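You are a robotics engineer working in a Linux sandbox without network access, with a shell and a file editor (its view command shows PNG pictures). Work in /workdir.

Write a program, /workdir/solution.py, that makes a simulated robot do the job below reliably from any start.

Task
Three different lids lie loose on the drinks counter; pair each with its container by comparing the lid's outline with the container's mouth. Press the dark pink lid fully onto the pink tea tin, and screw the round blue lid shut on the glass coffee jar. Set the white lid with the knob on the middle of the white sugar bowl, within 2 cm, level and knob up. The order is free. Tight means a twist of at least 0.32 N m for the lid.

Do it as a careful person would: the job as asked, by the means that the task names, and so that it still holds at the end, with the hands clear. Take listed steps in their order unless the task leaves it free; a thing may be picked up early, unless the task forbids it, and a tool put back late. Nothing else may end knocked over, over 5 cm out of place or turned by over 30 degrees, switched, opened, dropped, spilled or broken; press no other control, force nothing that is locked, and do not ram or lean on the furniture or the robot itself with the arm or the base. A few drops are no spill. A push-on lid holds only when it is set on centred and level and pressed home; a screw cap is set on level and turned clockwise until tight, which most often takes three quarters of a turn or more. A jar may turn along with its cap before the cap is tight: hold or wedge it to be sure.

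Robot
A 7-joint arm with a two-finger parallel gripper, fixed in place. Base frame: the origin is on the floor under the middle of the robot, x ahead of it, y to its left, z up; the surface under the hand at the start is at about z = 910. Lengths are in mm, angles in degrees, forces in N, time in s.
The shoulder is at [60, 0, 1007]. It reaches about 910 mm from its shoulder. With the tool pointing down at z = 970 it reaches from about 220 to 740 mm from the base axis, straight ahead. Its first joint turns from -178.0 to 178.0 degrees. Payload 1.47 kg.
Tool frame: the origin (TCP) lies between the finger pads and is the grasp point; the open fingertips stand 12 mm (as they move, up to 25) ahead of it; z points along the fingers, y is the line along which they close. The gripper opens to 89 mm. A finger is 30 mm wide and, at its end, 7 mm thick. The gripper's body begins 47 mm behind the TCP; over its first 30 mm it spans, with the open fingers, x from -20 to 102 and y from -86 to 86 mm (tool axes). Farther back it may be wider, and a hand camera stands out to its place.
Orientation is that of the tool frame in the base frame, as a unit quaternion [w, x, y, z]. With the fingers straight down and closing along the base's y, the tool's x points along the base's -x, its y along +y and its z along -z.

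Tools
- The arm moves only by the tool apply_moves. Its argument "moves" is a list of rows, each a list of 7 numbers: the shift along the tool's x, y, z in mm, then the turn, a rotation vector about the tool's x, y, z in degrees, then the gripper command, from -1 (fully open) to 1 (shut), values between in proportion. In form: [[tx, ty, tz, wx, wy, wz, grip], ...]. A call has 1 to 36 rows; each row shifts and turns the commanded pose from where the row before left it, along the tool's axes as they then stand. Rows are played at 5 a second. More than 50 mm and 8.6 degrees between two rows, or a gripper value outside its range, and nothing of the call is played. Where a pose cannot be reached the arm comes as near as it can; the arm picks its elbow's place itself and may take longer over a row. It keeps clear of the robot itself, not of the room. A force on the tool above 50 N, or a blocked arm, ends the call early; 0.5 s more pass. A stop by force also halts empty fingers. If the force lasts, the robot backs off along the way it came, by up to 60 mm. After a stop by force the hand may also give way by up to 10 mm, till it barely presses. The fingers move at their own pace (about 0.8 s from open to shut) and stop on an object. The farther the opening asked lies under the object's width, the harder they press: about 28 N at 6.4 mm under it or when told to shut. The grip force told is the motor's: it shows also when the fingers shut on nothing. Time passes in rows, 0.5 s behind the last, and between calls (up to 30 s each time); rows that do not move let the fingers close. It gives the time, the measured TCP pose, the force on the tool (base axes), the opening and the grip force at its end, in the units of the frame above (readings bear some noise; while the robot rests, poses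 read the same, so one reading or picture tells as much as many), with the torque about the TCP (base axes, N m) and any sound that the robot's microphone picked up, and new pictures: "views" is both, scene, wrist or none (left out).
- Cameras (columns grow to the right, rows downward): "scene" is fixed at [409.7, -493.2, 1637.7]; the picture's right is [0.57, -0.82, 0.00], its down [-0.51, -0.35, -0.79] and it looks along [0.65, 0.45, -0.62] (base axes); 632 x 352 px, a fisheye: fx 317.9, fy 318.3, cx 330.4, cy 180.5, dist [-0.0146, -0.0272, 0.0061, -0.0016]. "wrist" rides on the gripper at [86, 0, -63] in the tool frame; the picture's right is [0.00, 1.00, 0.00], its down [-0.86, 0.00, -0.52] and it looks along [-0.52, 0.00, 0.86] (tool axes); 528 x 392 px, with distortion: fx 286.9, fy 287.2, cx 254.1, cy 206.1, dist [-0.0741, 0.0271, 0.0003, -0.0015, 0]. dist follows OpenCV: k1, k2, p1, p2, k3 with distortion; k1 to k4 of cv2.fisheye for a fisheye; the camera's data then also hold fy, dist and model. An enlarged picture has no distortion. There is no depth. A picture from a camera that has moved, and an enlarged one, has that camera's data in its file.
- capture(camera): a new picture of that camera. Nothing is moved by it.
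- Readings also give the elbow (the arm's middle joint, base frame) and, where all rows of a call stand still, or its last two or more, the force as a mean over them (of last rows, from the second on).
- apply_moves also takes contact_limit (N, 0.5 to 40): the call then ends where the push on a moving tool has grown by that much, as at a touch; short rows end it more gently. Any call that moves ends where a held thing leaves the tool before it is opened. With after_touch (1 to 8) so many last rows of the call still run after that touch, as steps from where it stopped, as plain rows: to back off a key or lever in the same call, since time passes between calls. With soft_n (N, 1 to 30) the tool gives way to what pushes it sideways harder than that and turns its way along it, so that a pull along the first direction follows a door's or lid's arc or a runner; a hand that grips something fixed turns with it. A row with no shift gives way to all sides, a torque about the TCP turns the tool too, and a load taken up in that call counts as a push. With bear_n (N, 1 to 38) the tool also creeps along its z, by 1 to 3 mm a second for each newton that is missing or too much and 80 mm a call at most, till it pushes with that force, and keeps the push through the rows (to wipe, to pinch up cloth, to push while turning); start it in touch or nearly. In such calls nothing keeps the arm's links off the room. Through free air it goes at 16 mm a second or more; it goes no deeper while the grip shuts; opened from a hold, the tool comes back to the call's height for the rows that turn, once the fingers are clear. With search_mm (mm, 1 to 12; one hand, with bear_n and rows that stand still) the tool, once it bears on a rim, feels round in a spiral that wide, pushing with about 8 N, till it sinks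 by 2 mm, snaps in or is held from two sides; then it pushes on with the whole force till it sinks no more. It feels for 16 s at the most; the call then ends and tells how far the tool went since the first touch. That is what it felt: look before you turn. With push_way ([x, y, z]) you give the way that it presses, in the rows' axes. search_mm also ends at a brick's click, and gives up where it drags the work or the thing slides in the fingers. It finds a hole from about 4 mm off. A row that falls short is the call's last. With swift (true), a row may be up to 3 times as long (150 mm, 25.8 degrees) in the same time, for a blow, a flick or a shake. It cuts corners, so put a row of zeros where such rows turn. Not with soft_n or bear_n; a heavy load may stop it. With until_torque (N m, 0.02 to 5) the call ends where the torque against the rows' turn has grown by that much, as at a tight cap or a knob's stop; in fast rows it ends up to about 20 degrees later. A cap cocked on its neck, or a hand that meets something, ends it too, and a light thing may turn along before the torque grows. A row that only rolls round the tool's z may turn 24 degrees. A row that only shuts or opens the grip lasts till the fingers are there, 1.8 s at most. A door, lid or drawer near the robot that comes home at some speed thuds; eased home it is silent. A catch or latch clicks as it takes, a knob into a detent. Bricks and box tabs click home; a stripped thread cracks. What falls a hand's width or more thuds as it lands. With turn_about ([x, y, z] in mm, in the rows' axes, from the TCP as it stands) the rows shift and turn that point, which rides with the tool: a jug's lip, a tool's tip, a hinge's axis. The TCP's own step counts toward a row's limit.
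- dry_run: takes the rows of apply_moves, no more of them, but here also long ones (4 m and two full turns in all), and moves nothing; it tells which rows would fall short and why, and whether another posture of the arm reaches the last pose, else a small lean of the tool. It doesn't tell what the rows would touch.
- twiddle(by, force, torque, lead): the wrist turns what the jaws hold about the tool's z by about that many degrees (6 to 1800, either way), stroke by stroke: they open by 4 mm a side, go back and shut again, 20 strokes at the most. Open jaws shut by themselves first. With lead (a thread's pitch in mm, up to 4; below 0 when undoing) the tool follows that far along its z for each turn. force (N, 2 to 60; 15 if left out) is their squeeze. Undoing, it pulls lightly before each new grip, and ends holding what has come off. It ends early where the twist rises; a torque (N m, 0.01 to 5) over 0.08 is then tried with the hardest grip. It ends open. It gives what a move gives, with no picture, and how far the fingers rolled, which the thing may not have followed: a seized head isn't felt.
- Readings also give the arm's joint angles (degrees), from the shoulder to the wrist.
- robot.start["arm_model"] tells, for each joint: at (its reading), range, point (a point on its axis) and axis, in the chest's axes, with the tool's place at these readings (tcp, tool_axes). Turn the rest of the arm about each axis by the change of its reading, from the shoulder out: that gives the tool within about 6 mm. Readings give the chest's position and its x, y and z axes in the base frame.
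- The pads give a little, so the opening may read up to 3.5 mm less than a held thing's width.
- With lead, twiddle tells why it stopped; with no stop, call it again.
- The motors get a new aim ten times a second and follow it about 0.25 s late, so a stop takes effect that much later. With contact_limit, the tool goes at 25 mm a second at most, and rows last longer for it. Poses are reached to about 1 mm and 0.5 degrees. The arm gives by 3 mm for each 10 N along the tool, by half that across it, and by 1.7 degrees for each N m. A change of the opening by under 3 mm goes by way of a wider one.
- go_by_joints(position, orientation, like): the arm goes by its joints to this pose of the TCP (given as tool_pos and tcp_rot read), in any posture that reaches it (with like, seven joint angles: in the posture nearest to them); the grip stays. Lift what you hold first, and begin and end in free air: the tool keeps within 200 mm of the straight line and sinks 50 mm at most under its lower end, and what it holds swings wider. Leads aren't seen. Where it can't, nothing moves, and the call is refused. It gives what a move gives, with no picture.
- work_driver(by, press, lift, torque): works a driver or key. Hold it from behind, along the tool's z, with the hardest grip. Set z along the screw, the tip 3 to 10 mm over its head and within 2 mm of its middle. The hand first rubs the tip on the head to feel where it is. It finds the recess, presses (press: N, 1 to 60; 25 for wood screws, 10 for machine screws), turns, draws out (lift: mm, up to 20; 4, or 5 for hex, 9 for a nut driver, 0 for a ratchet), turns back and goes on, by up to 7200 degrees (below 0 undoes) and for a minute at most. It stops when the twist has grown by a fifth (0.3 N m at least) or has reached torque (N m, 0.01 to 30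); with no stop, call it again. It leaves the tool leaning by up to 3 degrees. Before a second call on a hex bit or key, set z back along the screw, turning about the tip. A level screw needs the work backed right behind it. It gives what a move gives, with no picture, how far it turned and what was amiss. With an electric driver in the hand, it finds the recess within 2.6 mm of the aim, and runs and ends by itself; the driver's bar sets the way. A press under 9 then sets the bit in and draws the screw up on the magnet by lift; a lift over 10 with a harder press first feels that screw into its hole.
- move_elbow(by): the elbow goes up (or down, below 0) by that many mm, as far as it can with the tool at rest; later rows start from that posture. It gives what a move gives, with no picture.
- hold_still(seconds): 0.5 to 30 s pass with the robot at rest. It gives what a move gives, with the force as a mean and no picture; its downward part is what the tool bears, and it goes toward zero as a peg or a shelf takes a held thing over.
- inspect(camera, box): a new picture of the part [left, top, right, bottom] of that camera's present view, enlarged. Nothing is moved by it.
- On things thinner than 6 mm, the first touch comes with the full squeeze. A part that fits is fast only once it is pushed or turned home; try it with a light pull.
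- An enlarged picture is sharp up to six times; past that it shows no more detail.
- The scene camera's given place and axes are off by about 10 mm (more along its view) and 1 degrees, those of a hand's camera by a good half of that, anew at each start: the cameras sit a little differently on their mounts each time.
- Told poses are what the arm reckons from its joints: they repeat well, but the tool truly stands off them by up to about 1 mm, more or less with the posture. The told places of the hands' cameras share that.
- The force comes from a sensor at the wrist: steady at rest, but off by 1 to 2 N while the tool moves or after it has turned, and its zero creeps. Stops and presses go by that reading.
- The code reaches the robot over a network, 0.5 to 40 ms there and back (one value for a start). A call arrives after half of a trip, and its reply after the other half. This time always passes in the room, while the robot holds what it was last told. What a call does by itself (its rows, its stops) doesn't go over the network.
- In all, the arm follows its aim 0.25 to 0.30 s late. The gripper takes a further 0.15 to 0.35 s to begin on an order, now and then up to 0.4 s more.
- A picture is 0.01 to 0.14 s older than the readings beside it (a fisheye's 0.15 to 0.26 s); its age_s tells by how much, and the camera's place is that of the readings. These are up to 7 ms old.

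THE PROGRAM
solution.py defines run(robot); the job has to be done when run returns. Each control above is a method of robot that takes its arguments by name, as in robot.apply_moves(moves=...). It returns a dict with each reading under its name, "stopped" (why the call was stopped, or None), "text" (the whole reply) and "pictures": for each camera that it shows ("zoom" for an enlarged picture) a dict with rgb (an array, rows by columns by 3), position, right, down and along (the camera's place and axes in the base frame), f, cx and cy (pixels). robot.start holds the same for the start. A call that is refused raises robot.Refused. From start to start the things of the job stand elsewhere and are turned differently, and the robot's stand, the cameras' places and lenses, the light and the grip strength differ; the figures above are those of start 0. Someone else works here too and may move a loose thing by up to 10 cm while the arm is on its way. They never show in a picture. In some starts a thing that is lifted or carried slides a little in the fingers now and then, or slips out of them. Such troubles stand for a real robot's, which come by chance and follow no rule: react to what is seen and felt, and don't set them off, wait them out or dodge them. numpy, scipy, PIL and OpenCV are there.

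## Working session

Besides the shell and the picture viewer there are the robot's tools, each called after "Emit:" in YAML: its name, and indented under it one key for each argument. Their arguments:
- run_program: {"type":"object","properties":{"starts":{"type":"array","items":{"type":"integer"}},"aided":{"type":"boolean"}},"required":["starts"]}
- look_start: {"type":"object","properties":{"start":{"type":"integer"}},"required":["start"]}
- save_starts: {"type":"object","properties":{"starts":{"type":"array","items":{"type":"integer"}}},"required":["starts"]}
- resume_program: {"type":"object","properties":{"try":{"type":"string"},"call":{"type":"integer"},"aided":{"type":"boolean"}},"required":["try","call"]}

Start 0 reads:
time: 0.0
tool_pos: [228.8, 224.2, 1273.2]
tcp_rot: [0.0, -0.001, 1.0, 0.0]
wrist_force: [0.0, 0.0, 0.0]
ft_torque: [0.0, 0.0, 0.0]
opening: 88.9
grip_force: 0.0
joint angles: [51.6, -23.1, 0.9, 86.5, 0.4, 116.6, -127.6]
elbow: [18.1, -52.0, 1296.9]
chest position: [0.0, 0.1, 1007.0]
chest axes: [[1.0, 0.0, 0.0], [0.0, 1.0, 0.0], [0.0, 0.0, 1.0]]
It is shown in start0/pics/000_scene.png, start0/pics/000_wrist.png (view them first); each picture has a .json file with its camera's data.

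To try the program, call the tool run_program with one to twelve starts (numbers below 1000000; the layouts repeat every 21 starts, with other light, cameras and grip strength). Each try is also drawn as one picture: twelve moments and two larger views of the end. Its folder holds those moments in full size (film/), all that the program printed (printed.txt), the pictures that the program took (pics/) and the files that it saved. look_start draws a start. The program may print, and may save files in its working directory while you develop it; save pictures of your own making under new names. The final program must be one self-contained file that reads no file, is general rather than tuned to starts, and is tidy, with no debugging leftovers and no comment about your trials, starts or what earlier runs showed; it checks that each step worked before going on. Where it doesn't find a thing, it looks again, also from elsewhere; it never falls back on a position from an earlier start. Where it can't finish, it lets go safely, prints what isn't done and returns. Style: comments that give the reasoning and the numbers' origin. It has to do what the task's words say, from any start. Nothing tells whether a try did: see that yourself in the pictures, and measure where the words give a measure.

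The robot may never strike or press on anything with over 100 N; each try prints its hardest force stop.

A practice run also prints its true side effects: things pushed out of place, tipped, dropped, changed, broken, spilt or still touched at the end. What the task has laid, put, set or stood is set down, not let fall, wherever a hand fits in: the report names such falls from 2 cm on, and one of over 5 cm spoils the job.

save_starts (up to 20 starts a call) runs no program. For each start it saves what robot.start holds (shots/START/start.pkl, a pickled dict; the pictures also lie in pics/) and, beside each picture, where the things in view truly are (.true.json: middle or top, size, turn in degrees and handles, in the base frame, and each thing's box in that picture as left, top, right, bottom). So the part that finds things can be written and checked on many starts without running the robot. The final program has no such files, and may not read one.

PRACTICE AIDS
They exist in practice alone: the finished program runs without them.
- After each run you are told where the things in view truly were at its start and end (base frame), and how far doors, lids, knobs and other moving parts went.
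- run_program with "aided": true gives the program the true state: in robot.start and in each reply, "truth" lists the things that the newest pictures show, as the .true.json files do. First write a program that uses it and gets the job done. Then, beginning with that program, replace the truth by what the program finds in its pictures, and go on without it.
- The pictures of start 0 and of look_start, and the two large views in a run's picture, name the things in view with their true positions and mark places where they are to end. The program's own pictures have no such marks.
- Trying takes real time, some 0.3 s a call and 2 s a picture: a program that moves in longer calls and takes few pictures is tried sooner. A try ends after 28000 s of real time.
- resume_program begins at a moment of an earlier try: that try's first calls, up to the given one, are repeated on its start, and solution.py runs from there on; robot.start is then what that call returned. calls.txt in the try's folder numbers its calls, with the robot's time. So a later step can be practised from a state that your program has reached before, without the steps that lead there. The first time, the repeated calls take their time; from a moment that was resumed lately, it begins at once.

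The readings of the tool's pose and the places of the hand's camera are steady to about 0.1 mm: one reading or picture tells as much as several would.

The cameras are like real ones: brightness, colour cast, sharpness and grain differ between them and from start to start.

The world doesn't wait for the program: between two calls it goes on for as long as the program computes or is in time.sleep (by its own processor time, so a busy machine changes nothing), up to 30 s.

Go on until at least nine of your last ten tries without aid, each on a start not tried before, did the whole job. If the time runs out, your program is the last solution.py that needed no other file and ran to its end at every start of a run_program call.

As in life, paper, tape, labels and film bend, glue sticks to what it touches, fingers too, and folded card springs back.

```bash
cd /workdir; ls -laR . | head -50; cat start0/pics/*.json; nproc; free -g; python3 -c "import cv2, scipy, numpy; print(cv2.__version__, scipy.__version__, numpy.__version__)"; pip list 2>/dev/null
```

```text
.:
total 16
drwxr-xr-x  4 agent agent 4096 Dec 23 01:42 .
drwxr-xr-x 22 root  root  4096 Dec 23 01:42 ..
drwxr-xr-x  2 agent agent 4096 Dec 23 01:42 pics
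drwxr-xr-x  3 agent agent 4096 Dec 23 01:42 start0

./pics:
total 8
drwxr-xr-x 2 agent agent 4096 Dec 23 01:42 .
drwxr-xr-x 4 agent agent 4096 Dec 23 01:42 ..

./start0:
total 12
drwxr-xr-x 3 agent agent 4096 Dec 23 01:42 .
drwxr-xr-x 4 agent agent 4096 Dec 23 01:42 ..
drwxr-xr-x 2 agent agent 4096 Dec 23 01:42 pics

./start0/pics:
total 560
drwxr-xr-x 2 agent agent   4096 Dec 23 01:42 .
drwxr-xr-x 3 agent agent   4096 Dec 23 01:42 ..
-rw-r--r-- 1 agent agent    275 Jan  1  1970 000_scene.json
-rw-r--r-- 1 agent agent 277315 Jan  1  1970 000_scene.png
-rw-r--r-- 1 agent agent    268 Jan  1  1970 000_wrist.json
-rw-r--r-- 1 agent agent 275362 Jan  1  1970 000_wrist.png
{"position": [409.7, -493.2, 1637.7], "right": [0.5723, -0.8201, 0.0], "down": [-0.5055, -0.3527, -0.7874], "along": [0.6457, 0.4506, -0.6164], "f": 317.9, "cx": 330.4, "cy": 180.5, "fy": 318.3, "dist": [-0.0146, -0.0272, 0.0061, -0.0016], "model": "fisheye", "age_s": 0.236}{"position": [142.5, 223.7, 1336.0], "right": [-0.0026, 1.0, 0.0], "down": [0.8574, 0.0022, 0.5146], "along": [0.5146, 0.0013, -0.8574], "f": 286.9, "cx": 254.1, "cy": 206.1, "fy": 287.2, "dist": [-0.0741, 0.0271, 0.0003, -0.0015, 0], "model": "radial", "age_s": 0.13}2
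               total        used        free      shared  buff/cache   available
Mem:               3           0           3           0           0           3
Swap:              0           0           0
4.12.0 1.16.1 2.3.5
```

View /workdir/start0/pics/000_scene.png

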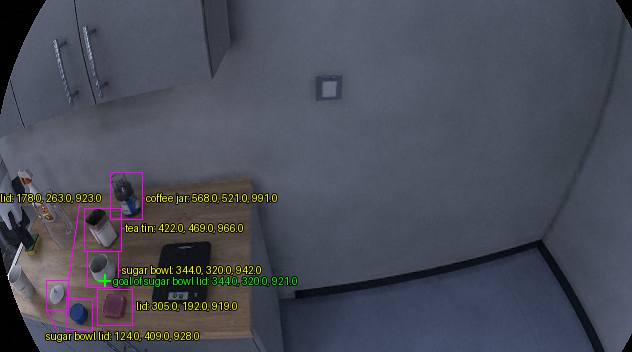

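View /workdir/start0/pics/000_wrist.png

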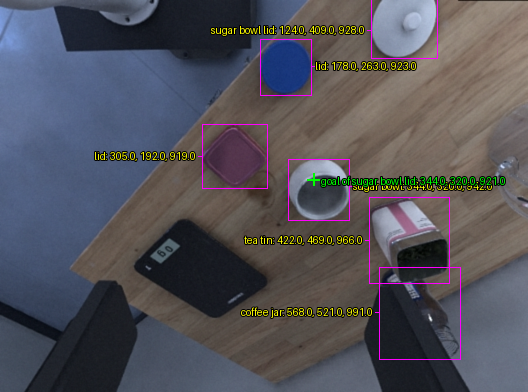

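Emit:
save_starts:
  starts: [0,1,2,3,4,5,6,7,8,9,10,11,12,13,14,15,16,17,18,19]

```text
shots/0: start.pkl, pics/000_scene.true.json, pics/000_wrist.true.json
shots/1: start.pkl, pics/000_scene.true.json, pics/000_wrist.true.json
shots/2: start.pkl, pics/000_scene.true.json, pics/000_wrist.true.json
shots/3: start.pkl, pics/000_scene.true.json, pics/000_wrist.true.json
shots/4: start.pkl, pics/000_scene.true.json, pics/000_wrist.true.json
shots/5: start.pkl, pics/000_scene.true.json, pics/000_wrist.true.json
shots/6: start.pkl, pics/000_scene.true.json, pics/000_wrist.true.json
shots/7: start.pkl, pics/000_scene.true.json, pics/000_wrist.true.json
shots/8: start.pkl, pics/000_scene.true.json, pics/000_wrist.true.json
shots/9: start.pkl, pics/000_scene.true.json, pics/000_wrist.true.json
shots/10: start.pkl, pics/000_scene.true.json, pics/000_wrist.true.json
shots/11: start.pkl, pics/000_scene.true.json, pics/000_wrist.true.json
shots/12: start.pkl, pics/000_scene.true.json, pics/000_wrist.true.json
shots/13: start.pkl, pics/000_scene.true.json, pics/000_wrist.true.json
shots/14: start.pkl, pics/000_scene.true.json, pics/000_wrist.true.json
shots/15: start.pkl, pics/000_scene.true.json, pics/000_wrist.true.json
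shots/16: start.pkl, pics/000_scene.true.json, pics/000_wrist.true.json
shots/17: start.pkl, pics/000_scene.true.json, pics/000_wrist.true.json
shots/18: start.pkl, pics/000_scene.true.json, pics/000_wrist.true.json
shots/19: start.pkl, pics/000_scene.true.json, pics/000_wrist.true.json
```

```bash
cd /workdir; ls shots/0/pics; cat shots/0/pics/*.true.json; python3 -c "
import pickle
d=pickle.load(open('shots/0/start.pkl','rb'))
for k,v in d.items():
    if k=='pictures':
        for c,p in v.items(): print(c,{a:(b if a!='rgb' else b.shape) for a,b in p.items()})
    else: print(k,repr(v))
"
```

```text
000_scene.json
000_scene.png
000_scene.true.json
000_wrist.json
000_wrist.png
000_wrist.true.json
{"time_s": 0.0, "things": [{"name": "tea tin", "centre": [422.0, 469.0, 966.0], "size": [74.0, 74.0, 113.0], "yaw": 110.0, "tilt": 0, "foot_top_z": [910.0, 1023.0], "box": [84, 208, 121, 251]}, {"name": "sugar bowl lid", "centre": [124.0, 409.0, 928.0], "size": [78.0, 78.0, 36.0], "yaw": 164.0, "tilt": 0, "foot_top_z": [910.0, 946.0], "handles": [[124.0, 409.0, 942.0]], "box": [46, 280, 68, 310]}, {"name": "sugar bowl", "centre": [344.0, 320.0, 942.0], "size": [89.0, 89.0, 65.0], "yaw": -46.0, "tilt": 0, "foot_top_z": [910.0, 975.0], "box": [87, 251, 118, 287]}, {"name": "coffee jar", "centre": [568.0, 521.0, 991.0], "size": [80.0, 80.0, 163.0], "yaw": 40.0, "tilt": 0, "foot_top_z": [910.0, 1073.0], "box": [110, 172, 142, 219]}, {"name": "lid", "centre": [178.0, 263.0, 923.0], "size": [66.0, 65.0, 26.0], "yaw": 135.0, "tilt": 0, "foot_top_z": [910.0, 936.0], "box": [66, 299, 92, 330]}, {"name": "lid", "centre": [305.0, 192.0, 919.0], "size": [82.0, 82.0, 18.0], "yaw": 135.0, "tilt": 0, "foot_top_z": [910.0, 928.0], "box": [97, 289, 132, 325]}]}{"time_s": 0.0, "things": [{"name":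 "tea tin", "centre": [422.0, 469.0, 966.0], "size": [74.0, 74.0, 113.0], "yaw": 110.0, "tilt": 0, "foot_top_z": [910.0, 1023.0], "box": [369, 197, 449, 283]}, {"name": "sugar bowl lid", "centre": [124.0, 409.0, 928.0], "size": [78.0, 78.0, 36.0], "yaw": 164.0, "tilt": 0, "foot_top_z": [910.0, 946.0], "handles": [[124.0, 409.0, 942.0]], "box": [371, -2, 437, 58]}, {"name": "sugar bowl", "centre": [344.0, 320.0, 942.0], "size": [89.0, 89.0, 65.0], "yaw": -46.0, "tilt": 0, "foot_top_z": [910.0, 975.0], "box": [288, 159, 349, 220]}, {"name": "coffee jar", "centre": [568.0, 521.0, 991.0], "size": [80.0, 80.0, 163.0], "yaw": 40.0, "tilt": 0, "foot_top_z": [910.0, 1073.0], "box": [379, 267, 460, 359]}, {"name": "lid", "centre": [178.0, 263.0, 923.0], "size": [66.0, 65.0, 26.0], "yaw": 135.0, "tilt": 0, "foot_top_z": [910.0, 936.0], "box": [260, 39, 311, 95]}, {"name": "lid", "centre": [305.0, 192.0, 919.0], "size": [82.0, 82.0, 18.0], "yaw": 135.0, "tilt": 0, "foot_top_z": [910.0, 928.0], "box": [202, 124, 267, 188]}]}stopped None
text 'time: 0.0\ntool_pos: [228.8, 224.2, 1273.2]\ntcp_rot: [0.0, -0.001, 1.0, 0.0]\nwrist_force: [0.0, 0.0, 0.0]\nft_torque: [0.0, 0.0, 0.0]\nopening: 88.9\ngrip_force: 0.0\njoint angles: [51.6, -23.1, 0.9, 86.5, 0.4, 116.6, -127.6]\nelbow: [18.1, -52.0, 1296.9]\nchest position: [0.0, 0.1, 1007.0]\nchest axes: [[1.0, 0.0, 0.0], [0.0, 1.0, 0.0], [0.0, 0.0, 1.0]]'
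time 0.0
tool_pos [228.8, 224.2, 1273.2]
tcp_rot [0.0, -0.001, 1.0, 0.0]
wrist_force [0.0, 0.0, 0.0]
ft_torque [0.0, 0.0, 0.0]
opening 88.9
grip_force 0.0
joint angles [51.6, -23.1, 0.9, 86.5, 0.4, 116.6, -127.6]
elbow [18.1, -52.0, 1296.9]
chest position [0.0, 0.1, 1007.0]
chest axes [[1.0, 0.0, 0.0], [0.0, 1.0, 0.0], [0.0, 0.0, 1.0]]
scene {'position': array([ 409.7, -493.2, 1637.7]), 'right': array([ 0.5723, -0.8201,  0.    ]), 'down': array([-0.5055, -0.3527, -0.7874]), 'along': array([ 0.6457,  0.4506, -0.6164]), 'f': 317.9, 'cx': 330.4, 'cy': 180.5, 'fy': 318.3, 'dist': array([-0.0146, -0.0272,  0.0061, -0.0016]), 'model': 'fisheye', 'age_s': 0.236, 'rgb': (352, 632, 3)}
wrist {'position': array([ 142.5,  223.7, 1336. ]), 'right': array([-0.0026,  1.    ,  0.    ]), 'down': array([0.8574, 0.0022, 0.5146]), 'along': array([ 0.5146,  0.0013, -0.8574]), 'f': 286.9, 'cx': 254.1, 'cy': 206.1, 'fy': 287.2, 'dist': array([-0.0741,  0.0271,  0.0003, -0.0015,  0.    ]), 'model': 'radial', 'age_s': 0.13, 'rgb': (392, 528, 3)}
arm_model {'at': [51.59, -23.14, 0.87, 86.52, 0.35, 116.6, -127.59], 'range': [[-175.0, 175.0], [-116.0, 118.0], [-175.0, 175.0], [-3.0, 181.0], [-175.0, 175.0], [-95.0, 178.0], [-175.0, 175.0]], 'point': [[60.0, 0.0, 0.0], [60.0, 0.0, 0.0], [-11.6, -90.2, 269.4], [17.8, -51.9, 290.1], [182.4, 163.9, 512.8], [182.4, 163.9, 512.8], [228.7, 224.2, 415.9]], 'axis': [[0.0, 0.0, 1.0], [-0.7836, 0.6213, 0.0], [-0.2442, -0.308, 0.9195], [-0.7921, 0.6103, -0.006], [0.5435, 0.7098, 0.4482], [-0.7938, 0.6081, -0.0005], [0.0006, 0.0, -1.0]], 'slides': [False, False, False, False, False, False, False], 'tcp': [228.8, 224.2, 266.1], 'tool_axes': [[-1.0, -0.0024, -0.0006], [-0.0024, 1.0, 0.0], [0.0006, 0.0, -1.0]]}
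```

Emit:
save_starts:
  starts: [20,21,22,23,24,25,26,27,28,29,30,31,32,33,34,35,36,37,38,39]

```text
shots/20: start.pkl, pics/000_scene.true.json, pics/000_wrist.true.json
shots/21: start.pkl, pics/000_scene.true.json, pics/000_wrist.true.json
shots/22: start.pkl, pics/000_scene.true.json, pics/000_wrist.true.json
shots/23: start.pkl, pics/000_scene.true.json, pics/000_wrist.true.json
shots/24: start.pkl, pics/000_scene.true.json, pics/000_wrist.true.json
shots/25: start.pkl, pics/000_scene.true.json, pics/000_wrist.true.json
shots/26: start.pkl, pics/000_scene.true.json, pics/000_wrist.true.json
shots/27: start.pkl, pics/000_scene.true.json, pics/000_wrist.true.json
shots/28: start.pkl, pics/000_scene.true.json, pics/000_wrist.true.json
shots/29: start.pkl, pics/000_scene.true.json, pics/000_wrist.true.json
shots/30: start.pkl, pics/000_scene.true.json, pics/000_wrist.true.json
shots/31: start.pkl, pics/000_scene.true.json, pics/000_wrist.true.json
shots/32: start.pkl, pics/000_scene.true.json, pics/000_wrist.true.json
shots/33: start.pkl, pics/000_scene.true.json, pics/000_wrist.true.json
shots/34: start.pkl, pics/000_scene.true.json, pics/000_wrist.true.json
shots/35: start.pkl, pics/000_scene.true.json, pics/000_wrist.true.json
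shots/36: start.pkl, pics/000_scene.true.json, pics/000_wrist.true.json
shots/37: start.pkl, pics/000_scene.true.json, pics/000_wrist.true.json
shots/38: start.pkl, pics/000_scene.true.json, pics/000_wrist.true.json
shots/39: start.pkl, pics/000_scene.true.json, pics/000_wrist.true.json
```

```bash
cd /workdir; mkdir -p dev; cat > dev/ov.py <<'E'
import pickle, json, numpy as np, cv2
W=[];S=[]
for s in range(40):
    d=pickle.load(open(f'shots/{s}/start.pkl','rb'))
    th={}
    for c in('scene','wrist'):
        for t in json.load(open(f'shots/{s}/pics/000_{c}.true.json'))['things']:
            th[(t['name'],tuple(t['centre']))]=t
    w=d['pictures']['wrist'];sc=d['pictures']['scene']
    print(s,d['tool_pos'],d['tcp_rot'],d['chest position'],d['joint angles'],w['rgb'].shape,w['f'],sc['rgb'].shape,sc['position'])
    for k,t in sorted(th.items()): print('    ',t['name'],t['centre'],t['size'],t['yaw'],t['foot_top_z'],t['tilt'])
    for L,p in((W,w),(S,sc)):
        im=p['rgb'][...,::-1].copy(); cv2.putText(im,str(s),(10,30),0,1,(0,255,255),2);L.append(im)
for n,L in(('w',W),('s',S)):
    for k in range(3):
        cv2.imwrite(f'dev/{n}{k}.png',np.vstack([np.hstack(L[k*12+r*3:k*12+r*3+3]) for r in range(4)]))
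E
python3 dev/ov.py
```

```text
0 [228.8, 224.2, 1273.2] [0.0, -0.001, 1.0, 0.0] [0.0, 0.1, 1007.0] [51.6, -23.1, 0.9, 86.5, 0.4, 116.6, -127.6] (392, 528, 3) 286.9 (352, 632, 3) [ 409.7 -493.2 1637.7]
     coffee jar [568.0, 521.0, 991.0] [80.0, 80.0, 163.0] 40.0 [910.0, 1073.0] 0
     lid [178.0, 263.0, 923.0] [66.0, 65.0, 26.0] 135.0 [910.0, 936.0] 0
     lid [305.0, 192.0, 919.0] [82.0, 82.0, 18.0] 135.0 [910.0, 928.0] 0
     sugar bowl [344.0, 320.0, 942.0] [89.0, 89.0, 65.0] -46.0 [910.0, 975.0] 0
     sugar bowl lid [124.0, 409.0, 928.0] [78.0, 78.0, 36.0] 164.0 [910.0, 946.0] 0
     tea tin [422.0, 469.0, 966.0] [74.0, 74.0, 113.0] 110.0 [910.0, 1023.0] 0
1 [318.9, 27.2, 1274.5] [-0.001, -0.001, 1.0, -0.001] [0.0, 0.2, 1006.9] [81.3, -39.2, -31.5, 86.2, -24.2, 126.3, -139.0] (392, 528, 3) 286.9 (352, 632, 3) [  63.7  494.8 1643.6]
     coffee jar [544.0, 192.0, 991.0] [80.0, 80.0, 163.0] -30.0 [910.0, 1073.0] 0
     lid [353.0, 156.0, 923.0] [66.0, 65.0, 26.0] 135.0 [910.0, 936.0] 0
     lid [480.0, 86.0, 919.0] [82.0, 82.0, 18.0] 135.0 [910.0, 928.0] 0
     sugar bowl [226.0, 279.0, 942.0] [89.0, 89.0, 65.0] 173.0 [910.0, 975.0] 0
     sugar bowl lid [305.0, 382.0, 928.0] [78.0, 78.0, 36.0] 134.0 [910.0, 946.0] 0
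     tea tin [711.0, 388.0, 966.0] [74.0, 74.0, 113.0] -167.0 [910.0, 1023.0] 0
2 [396.3, 59.2, 1243.8] [0.0, 0.0, 1.0, 0.001] [0.1, -0.2, 1007.2] [92.6, -34.0, -45.9, 84.7, -26.9, 117.6, -141.2] (392, 528, 3) 286.9 (352, 632, 3) [  60.5  503.5 1476.8]
     coffee jar [523.0, 614.0, 991.0] [80.0, 80.0, 163.0] 11.0 [910.0, 1073.0] 0
     kitchen scale [544.0, 120.0, 919.0] [170.0, 220.0, 18.0] -45.0 [910.0, 928.0] 0Traceback (most recent call last):
  File "/workdir/dev/ov.py", line 11, in <module>
    for k,t in sorted(th.items()): print('    ',t['name'],t['centre'],t['size'],t['yaw'],t['foot_top_z'],t['tilt'])
                                                                      ~^^^^^^^^
KeyError: 'size'
```

```bash
cd /workdir; sed -i "s/print('    ',t\['name'\].*/print('    ',*[t.get(a) for a in ('name','centre','size','yaw')])/" dev/ov.py; python3 dev/ov.py | sed 's/\.0//g' | head -190
```

```text
0 [228.8, 224.2, 1273.2] [0, -001, 1, 0] [0, 0.1, 1007] [51.6, -23.1, 0.9, 86.5, 0.4, 116.6, -127.6] (392, 528, 3) 286.9 (352, 632, 3) [ 409.7 -493.2 1637.7]
     coffee jar [568, 521, 991] [80, 80, 163] 40
     lid [178, 263, 923] [66, 65, 26] 135
     lid [305, 192, 919] [82, 82, 18] 135
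     sugar bowl [344, 320, 942] [89, 89, 65] -46
     sugar bowl lid [124, 409, 928] [78, 78, 36] 164
     tea tin [422, 469, 966] [74, 74, 113] 110
1 [318.9, 27.2, 1274.5] [-001, -001, 1, -001] [0, 0.2, 1006.9] [81.3, -39.2, -31.5, 86.2, -24.2, 126.3, -139] (392, 528, 3) 286.9 (352, 632, 3) [  63.7  494.8 1643.6]
     coffee jar [544, 192, 991] [80, 80, 163] -30
     lid [353, 156, 923] [66, 65, 26] 135
     lid [480, 86, 919] [82, 82, 18] 135
     sugar bowl [226, 279, 942] [89, 89, 65] 173
     sugar bowl lid [305, 382, 928] [78, 78, 36] 134
     tea tin [711, 388, 966] [74, 74, 113] -167
2 [396.3, 59.2, 1243.8] [0, 0, 1, 001] [0.1, -0.2, 1007.2] [92.6, -34, -45.9, 84.7, -26.9, 117.6, -141.2] (392, 528, 3) 286.9 (352, 632, 3) [  60.5  503.5 1476.8]
     coffee jar [523, 614, 991] [80, 80, 163] 11
     kitchen scale [544, 120, 919] [170, 220, 18] -45
     kitchen scale tare button [523, 21, 929] None None
     lid [185, 269, 923] [66, 65, 26] 135
     lid [312, 199, 919] [82, 82, 18] 135
     sugar bowl [325, 394, 942] [89, 89, 65] 34
     sugar bowl lid [180, 449, 928] [78, 78, 36] -179
     tea tin [523, 351, 966] [74, 74, 113] -130
3 [256, 296.3, 1219.3] [001, -001, 1, 0] [-0, -0.1, 1006.9] [56, -16.4, 0.4, 91.4, 0, 104.9, -123.7] (392, 528, 3) 286.9 (352, 632, 3) [  49.6 -639.9 1475.8]
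     coffee jar [715, 411, 991] [80, 80, 163] 138
     lid [420, 89, 923] [66, 65, 26] 135
     paper cup [236, 358, 965] [83, 81, 110] -25
     sponge [332, 516, 926] None None
     spray bottle [460, 629, 1045] [111, 58, 270] -45
     sugar bowl [417, 301, 942] [89, 89, 65] 20
     sugar bowl lid [284, 178, 928] [78, 78, 36] -162
     tea tin [718, 148, 966] [74, 74, 113] -106
     water jug [519, 442, 1015] [175, 119, 210] -65
4 [199.2, 337.2, 1257.1] [-001, 0, 1, 0] [0, 0.1, 1006.9] [67, -10.2, 0.4, 78.4, 0.1, 111.8, -112.5] (392, 528, 3) 286.9 (352, 632, 3) [  54.2  508.8 1635.5]
     coffee jar [242, 658, 991] [80, 80, 163] -144
     kitchen scale [332, 332, 919] [170, 220, 18] -45
     kitchen scale tare button [310, 233, 929] None None
     lid [42, 467, 923] [66, 65, 26] 135
     lid [170, 396, 919] [82, 82, 18] 135
     sugar bowl [29, 671, 942] [89, 89, 65] 137
     sugar bowl lid [132, 580, 928] [78, 78, 36] 140
     tea tin [488, 498, 966] [74, 74, 113] -32
5 [293.8, 258.9, 1235] [0, 0, 1, 0] [-0.1, 0, 1006.9] [47.5, -15.8, 0.3, 88, 0.1, 107.9, -132.2] (392, 528, 3) 286.9 (352, 632, 3) [  63.6  493.6 1487.1]
     coffee jar [575, 303, 991] [80, 80, 163] 35
     lid [352, 83, 923] [66, 65, 26] 135
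     lid [479, 13, 919] [82, 82, 18] 135
     paper cup [168, 352, 965] [83, 81, 110] -25
     sugar bowl [382, 274, 942] [89, 89, 65] -125
     sugar bowl lid [293, 175, 928] [78, 78, 36] -176
     tea tin [810, 116, 966] [74, 74, 113] -76
     water jug [451, 437, 1015] [175, 119, 210] -65
6 [81.9, 378, 1206.6] [0, 0, 1, 0] [-0.1, -0, 1007] [85.9, -13.1, 0.7, 90.7, 0.1, 102.4, -93.4] (392, 528, 3) 286.9 (352, 632, 3) [  55.4  487.5 1480.6]
     coffee jar [523, 551, 991] [80, 80, 163] -140
     lid [182, 267, 923] [66, 65, 26] 135
     lid [310, 197, 919] [82, 82, 18] 135
     paper cup [-1, 536, 965] [83, 81, 110] -25
     sugar bowl [210, 397, 942] [89, 89, 65] -13
     sugar bowl lid [144, 506, 928] [78, 78, 36] -27
     tea tin [483, 431, 966] [74, 74, 113] -4
     water jug [282, 622, 1015] [175, 119, 210] -65
7 [414.4, 103.8, 1207.9] [0, 0, 1, 0] [0, -0.1, 1007] [91.7, -29.6, -48.7, 90.7, -23, 108.4, -140.6] (392, 528, 3) 286.9 (352, 632, 3) [ 405.3 -496.2 1633.4]
     coffee jar [726, 295, 991] [80, 80, 163] -93
     kitchen scale [721, -57, 919] [170, 220, 18] -45
     lid [418, 91, 923] [66, 65, 26] 135
     lid [545, 21, 919] [82, 82, 18] 135
     paper cup [234, 360, 965] [83, 81, 110] -25
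     sugar bowl [395, 291, 942] [89, 89, 65] 141
     sugar bowl lid [269, 213, 928] [78, 78, 36] 91
     tea tin [582, 268, 966] [74, 74, 113] -28
     water jug [516, 445, 1015] [175, 119, 210] -65
8 [313.2, 67.1, 1298.7] [0, 002, 1, 0] [0, -0.1, 1007.1] [70.9, -28.7, -27.7, 79.4, -15.9, 125.4, -143.1] (392, 528, 3) 286.9 (352, 632, 3) [  58.   494.6 1475.4]
     coffee jar [551, 439, 991] [80, 80, 163] 164
     kitchen scale [544, 120, 919] [170, 220, 18] -45
     kitchen scale tare button [523, 21, 929] None None
     lid [193, 278, 923] [66, 65, 26] 135
     lid [320, 207, 919] [82, 82, 18] 135
     sugar bowl [371, 441, 942] [89, 89, 65] 34
     sugar bowl lid [124, 433, 928] [78, 78, 36] 156
     tea tin [445, 250, 966] [74, 74, 113] 49
9 [313.7, 197.8, 1234.4] [0, 0, 1, 0] [0.1, 0, 1006.9] [51.6, -21.1, -9.2, 92.3, -3.5, 108.6, -138] (392, 528, 3) 286.9 (352, 632, 3) [ 390.4 -641.5 1639.1]
     coffee jar [638, 540, 991] [80, 80, 163] -162
     lid [321, 264, 923] [66, 65, 26] 135
     lid [448, 194, 919] [82, 82, 18] 135
     sugar bowl [430, 385, 942] [89, 89, 65] -58
     sugar bowl lid [289, 508, 928] [78, 78, 36] -15
     tea tin [687, 374, 966] [74, 74, 113] 136
10 [125.7, 294.7, 1263.2] [0, 0, 1, 0] [-0.2, 0.1, 1007.1] [76.9, -20.8, 0.3, 86.7, 0.1, 114.1, -102.7] (392, 528, 3) 286.9 (352, 632, 3) [  54.5  485.6 1485.8]
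     coffee jar [677, 298, 991] [80, 80, 163] -52
     lid [390, 190, 923] [66, 65, 26] 135
     paper cup [206, 458, 965] [83, 81, 110] -25
     sugar bowl [505, 304, 942] [89, 89, 65] 23
     sugar bowl lid [282, 319, 928] [78, 78, 36] -176
     tea tin [597, 175, 966] [74, 74, 113] -42
11 [97.3, -378.9, 1234.8] [0, 0, 1, 0] [-0.1, 0, 1007] [-83.9, -9.9, -0.3, 82.4, -0.1, 107.5, 95.7] (392, 528, 3) 286.9 (352, 632, 3) [ 411.5  490.3 1488.4]
     coffee jar [598, -605, 991] [80, 80, 163] 153
     kitchen scale [120, -544, 919] [170, 220, 18] -135
     kitchen scale tare button [21, -523, 929] None None
     lid [197, -369, 919] [82, 82, 18] 45
     lid [267, -242, 923] [66, 65, 26] 45
     sugar bowl [320, -440, 942] [89, 89, 65] -162
     sugar bowl lid [334, -159, 928] [78, 78, 36] 69
     tea tin [386, -598, 966] [74, 74, 113] 3
12 [230, -223, 1298.7] [0, -001, 1, 001] [-0.1, -0.2, 1007.1] [-45.5, -19.3, -4.4, 77.8, -1.7, 121.5, 129.3] (392, 528, 3) 286.9 (352, 632, 3) [ 409.2  494.7 1636.3]
     coffee jar [688, -395, 991] [80, 80, 163] 137
     kitchen scale [332, -332, 919] [170, 220, 18] -135
     kitchen scale tare button [233, -310, 929] None None
     sugar bowl [698, -15, 942] [89, 89, 65] -112
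     sugar bowl lid [645, 93, 928] [78, 78, 36] -39
     tea tin [549, -248, 966] [74, 74, 113] -17
13 [313.3, 66.9, 1301.7] [0, 0, 1, 0] [-0, 0.1, 1007] [70, -28, -27.6, 78.4, -15.6, 125.7, -143.9] (392, 528, 3) 286.9 (352, 632, 3) [  63.7  495.5 1642.6]
     coffee jar [620, 527, 991] [80, 80, 163] -62
     lid [313, 257, 923] [66, 65, 26] 135
     lid [441, 186, 919] [82, 82, 18] 135
     sugar bowl [469, 421, 942] [89, 89, 65] 139
     sugar bowl lid [182, 404, 928] [78, 78, 36] -138
     tea tin [646, 308, 966] [74, 74, 113] 86
14 [58.1, 387.3, 1226.1] [0, -001, 1, 001] [0.1, -0, 1007] [89.4, -9.6, 0.7, 83.8, 0.1, 105.8, -89.9] (392, 528, 3) 286.9 (352, 632, 3) [  63.3  499.6 1479.8]
     coffee jar [567, 382, 991] [80, 80, 163] 7
     lid [241, 268, 923] [66, 65, 26] 135
     paper cup [57, 537, 965] [83, 81, 110] -25
     sugar bowl [327, 398, 942] [89, 89, 65] -94
     sugar bowl lid [221, 499, 928] [78, 78, 36] 33
     tea tin [634, 286, 966] [74, 74, 113] 28
     water jug [340, 622, 1015] [175, 119, 210] -65
15 [262.6, -290.2, 1216.3] [0, 0, 1, 0] [-0.1, -0.1, 1007.2] [-53.5, -16.8, -1.2, 92.3, -0.3, 104.5, 125.3] (392, 528, 3) 286.9 (352, 632, 3) [ 410.8  490.  1490.6]
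     coffee jar [712, -444, 991] [80, 80, 163] -103
     kitchen scale [332, -332, 919] [170, 220, 18] -135
     kitchen scale tare button [233, -310, 929] None None
     lid [470, -159, 919] [82, 82, 18] 45
     sugar bowl [720, -246, 942] [89, 89, 65] 117
     sugar bowl lid [634, 92, 928] [78, 78, 36] 52
     tea tin [588, -351, 966] [74, 74, 113] 58
16 [128.7, 293.5, 1302.3] [0, 0, 1, 0] [-0, -0.1, 1007.1] [73.9, -15.2, 2, 73.5, 0.6, 121.6, -103.9] (392, 528, 3) 286.9 (352, 632, 3) [  61.5  503.7 1638. ]
     coffee jar [477, 542, 991] [80, 80, 163] -86
     lid [176, 261, 923] [66, 65, 26] 135
     lid [303, 190, 919] [82, 82, 18] 135
     paper cup [-8, 530, 965] [83, 81, 110] -25
     sugar bowl [269, 332, 942] [89, 89, 65] 20
     sugar bowl lid [161, 479, 928] [78, 78, 36] 134
     tea tin [658, 308, 966] [74, 74, 113] 43
17 [219.6, 233.3, 1280.9] [0, -001, 1, 0] [-0, 0.1, 1007.1] [54.5, -21.8, 0.7, 83.9, 0.3, 117.9, -124.8] (392, 528, 3) 286.9 (352, 632, 3) [ 225.5 -486.8 1642.2]
     coffee jar [616, 520, 991] [80, 80, 163] -70
     lid [258, 202, 923] [66, 65, 26] 135
     lid [385, 131, 919] [82, 82, 18] 135
     paper cup [74, 470, 965] [83, 81, 110] -25
     sugar bowl [286, 392, 942] [89, 89, 65] 76
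     sugar bowl lid [160, 297, 928] [78, 78, 36] 8
     tea tin [573, 221, 966] [74, 74, 113] -172
18 [258.6, -189.6, 1293.8] [0, 0, 1, 0] [0.1, -0.1, 1007.1] [-35.1, -21.3, -5, 80.4, -2.1, 120.7, 139.1] (392, 528, 3) 286.9 (352, 632, 3) [ 212.1  487.6 1650.3]
     coffee jar [439, -511, 991] [80, 80, 163] -68
     lid [157, -400, 919] [82, 82, 18] 0
     lid [297, -360, 923] [66, 65, 26] 0
     sugar bowl [291, -565, 942] [89, 89, 65] -47
     sugar bowl lid [417, -335, 928] [78, 78, 36] 175
     tea tin [25, -707, 966] [74, 74, 113] 171
19 [308.6, 241.6, 1237.6] [0, 001, 1, 0] [0, 0.2, 1006.9] [43.9, -16, 0.2, 87.7, 0, 108.3, -135.8] (392, 528, 3) 286.9 (352, 632, 3) [ 213.3 -643.4 1635.2]
     coffee jar [566, 489, 991] [80, 80, 163] -145
     lid [305, 204, 923] [66, 65, 26] 135
     lid [432, 134, 919] [82, 82, 18] 135
     paper cup [121, 473, 965] [83, 81, 110] -25
     sugar bowl [369, 331, 942] [89, 89, 65] -80
     sugar bowl lid [220, 370, 928] [78, 78, 36] 16
     tea tin [574, 249, 966] [74, 74, 113] -116
     water jug [403, 558, 1015] [175, 119, 210] -65
20 [387.1, 63.3, 1238] [002, -002, 1, 003] [0, -0.1, 1007.1] [89.8, -35.2, -43.1, 88, -26, 116.3, -140.2] (392, 528, 3) 286.9 (352, 632, 3) [ 404.6 -642.2 1634.9]
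     coffee jar [617, 571, 991] [80, 80, 163] 151
     kitchen scale [544, 120, 919] [170, 220, 18] -45
     kitchen scale tare button [523, 21, 929] None None
     lid [247, 262, 923] [66, 65, 26] 135
     lid [375, 191, 919] [82, 82, 18] 135
     sugar bowl [472, 354, 942] [89, 89, 65] 23
     sugar bowl lid [145, 414, 928] [78, 78, 36] 179
     tea tin [659, 345, 966] [74, 74, 113] 79
21 [284.7, 146.4, 1298.2] [0, 0, 1, 0] [-0, 0.1, 1007] [57.1, -22.5, -13.6, 79.5, -6.1, 122.2, -138.8] (392, 528, 3) 286.9 (352, 632, 3) [  59.5  488.9 1483.3]
     coffee jar [568, 521, 991] [80, 80, 163] 40
     lid [178, 263, 923] [66, 65, 26] 135
     lid [305, 192, 919] [82, 82, 18] 135
     sugar bowl [344, 320, 942] [89, 89, 65] -46
     sugar bowl lid [124, 409, 928] [78, 78, 36] 164
     tea tin [422, 469, 966] [74, 74, 113] 110
22 [380.9, -89.7, 1264.3] [0, 001, 1, 0] [0.1, -0.1, 1006.9] [-107.4, -36.6, 46, 78.9, 31.1, 124.1, 131] (392, 528, 3) 286.9 (352, 632, 3) [ 408.5 -643.1 1476.6]
     coffee jar [544, 192, 991] [80, 80, 163] -30
     lid [353, 156, 923] [66, 65, 26] 135
     lid [480, 86, 919] [82, 82, 18] 135
     sugar bowl [226, 279, 942] [89, 89, 65] 173
     sugar bowl lid [305, 382, 928] [78, 78, 36] 134
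     tea tin [711, 388, 966] [74, 74, 113] -167
23 [318, 40.4, 1294.7] [0, 001, 1, -001] [0, -0, 1007.2] [82.6, -34.7, -32.1, 79.9, -22.8, 128.3, -139.2] (392, 528, 3) 286.9 (352, 632, 3) [ 388.8 -642.5 1640.1]
     coffee jar [523, 614, 991] [80, 80, 163] 11
     kitchen scale [544, 120, 919] [170, 220, 18] -45
```

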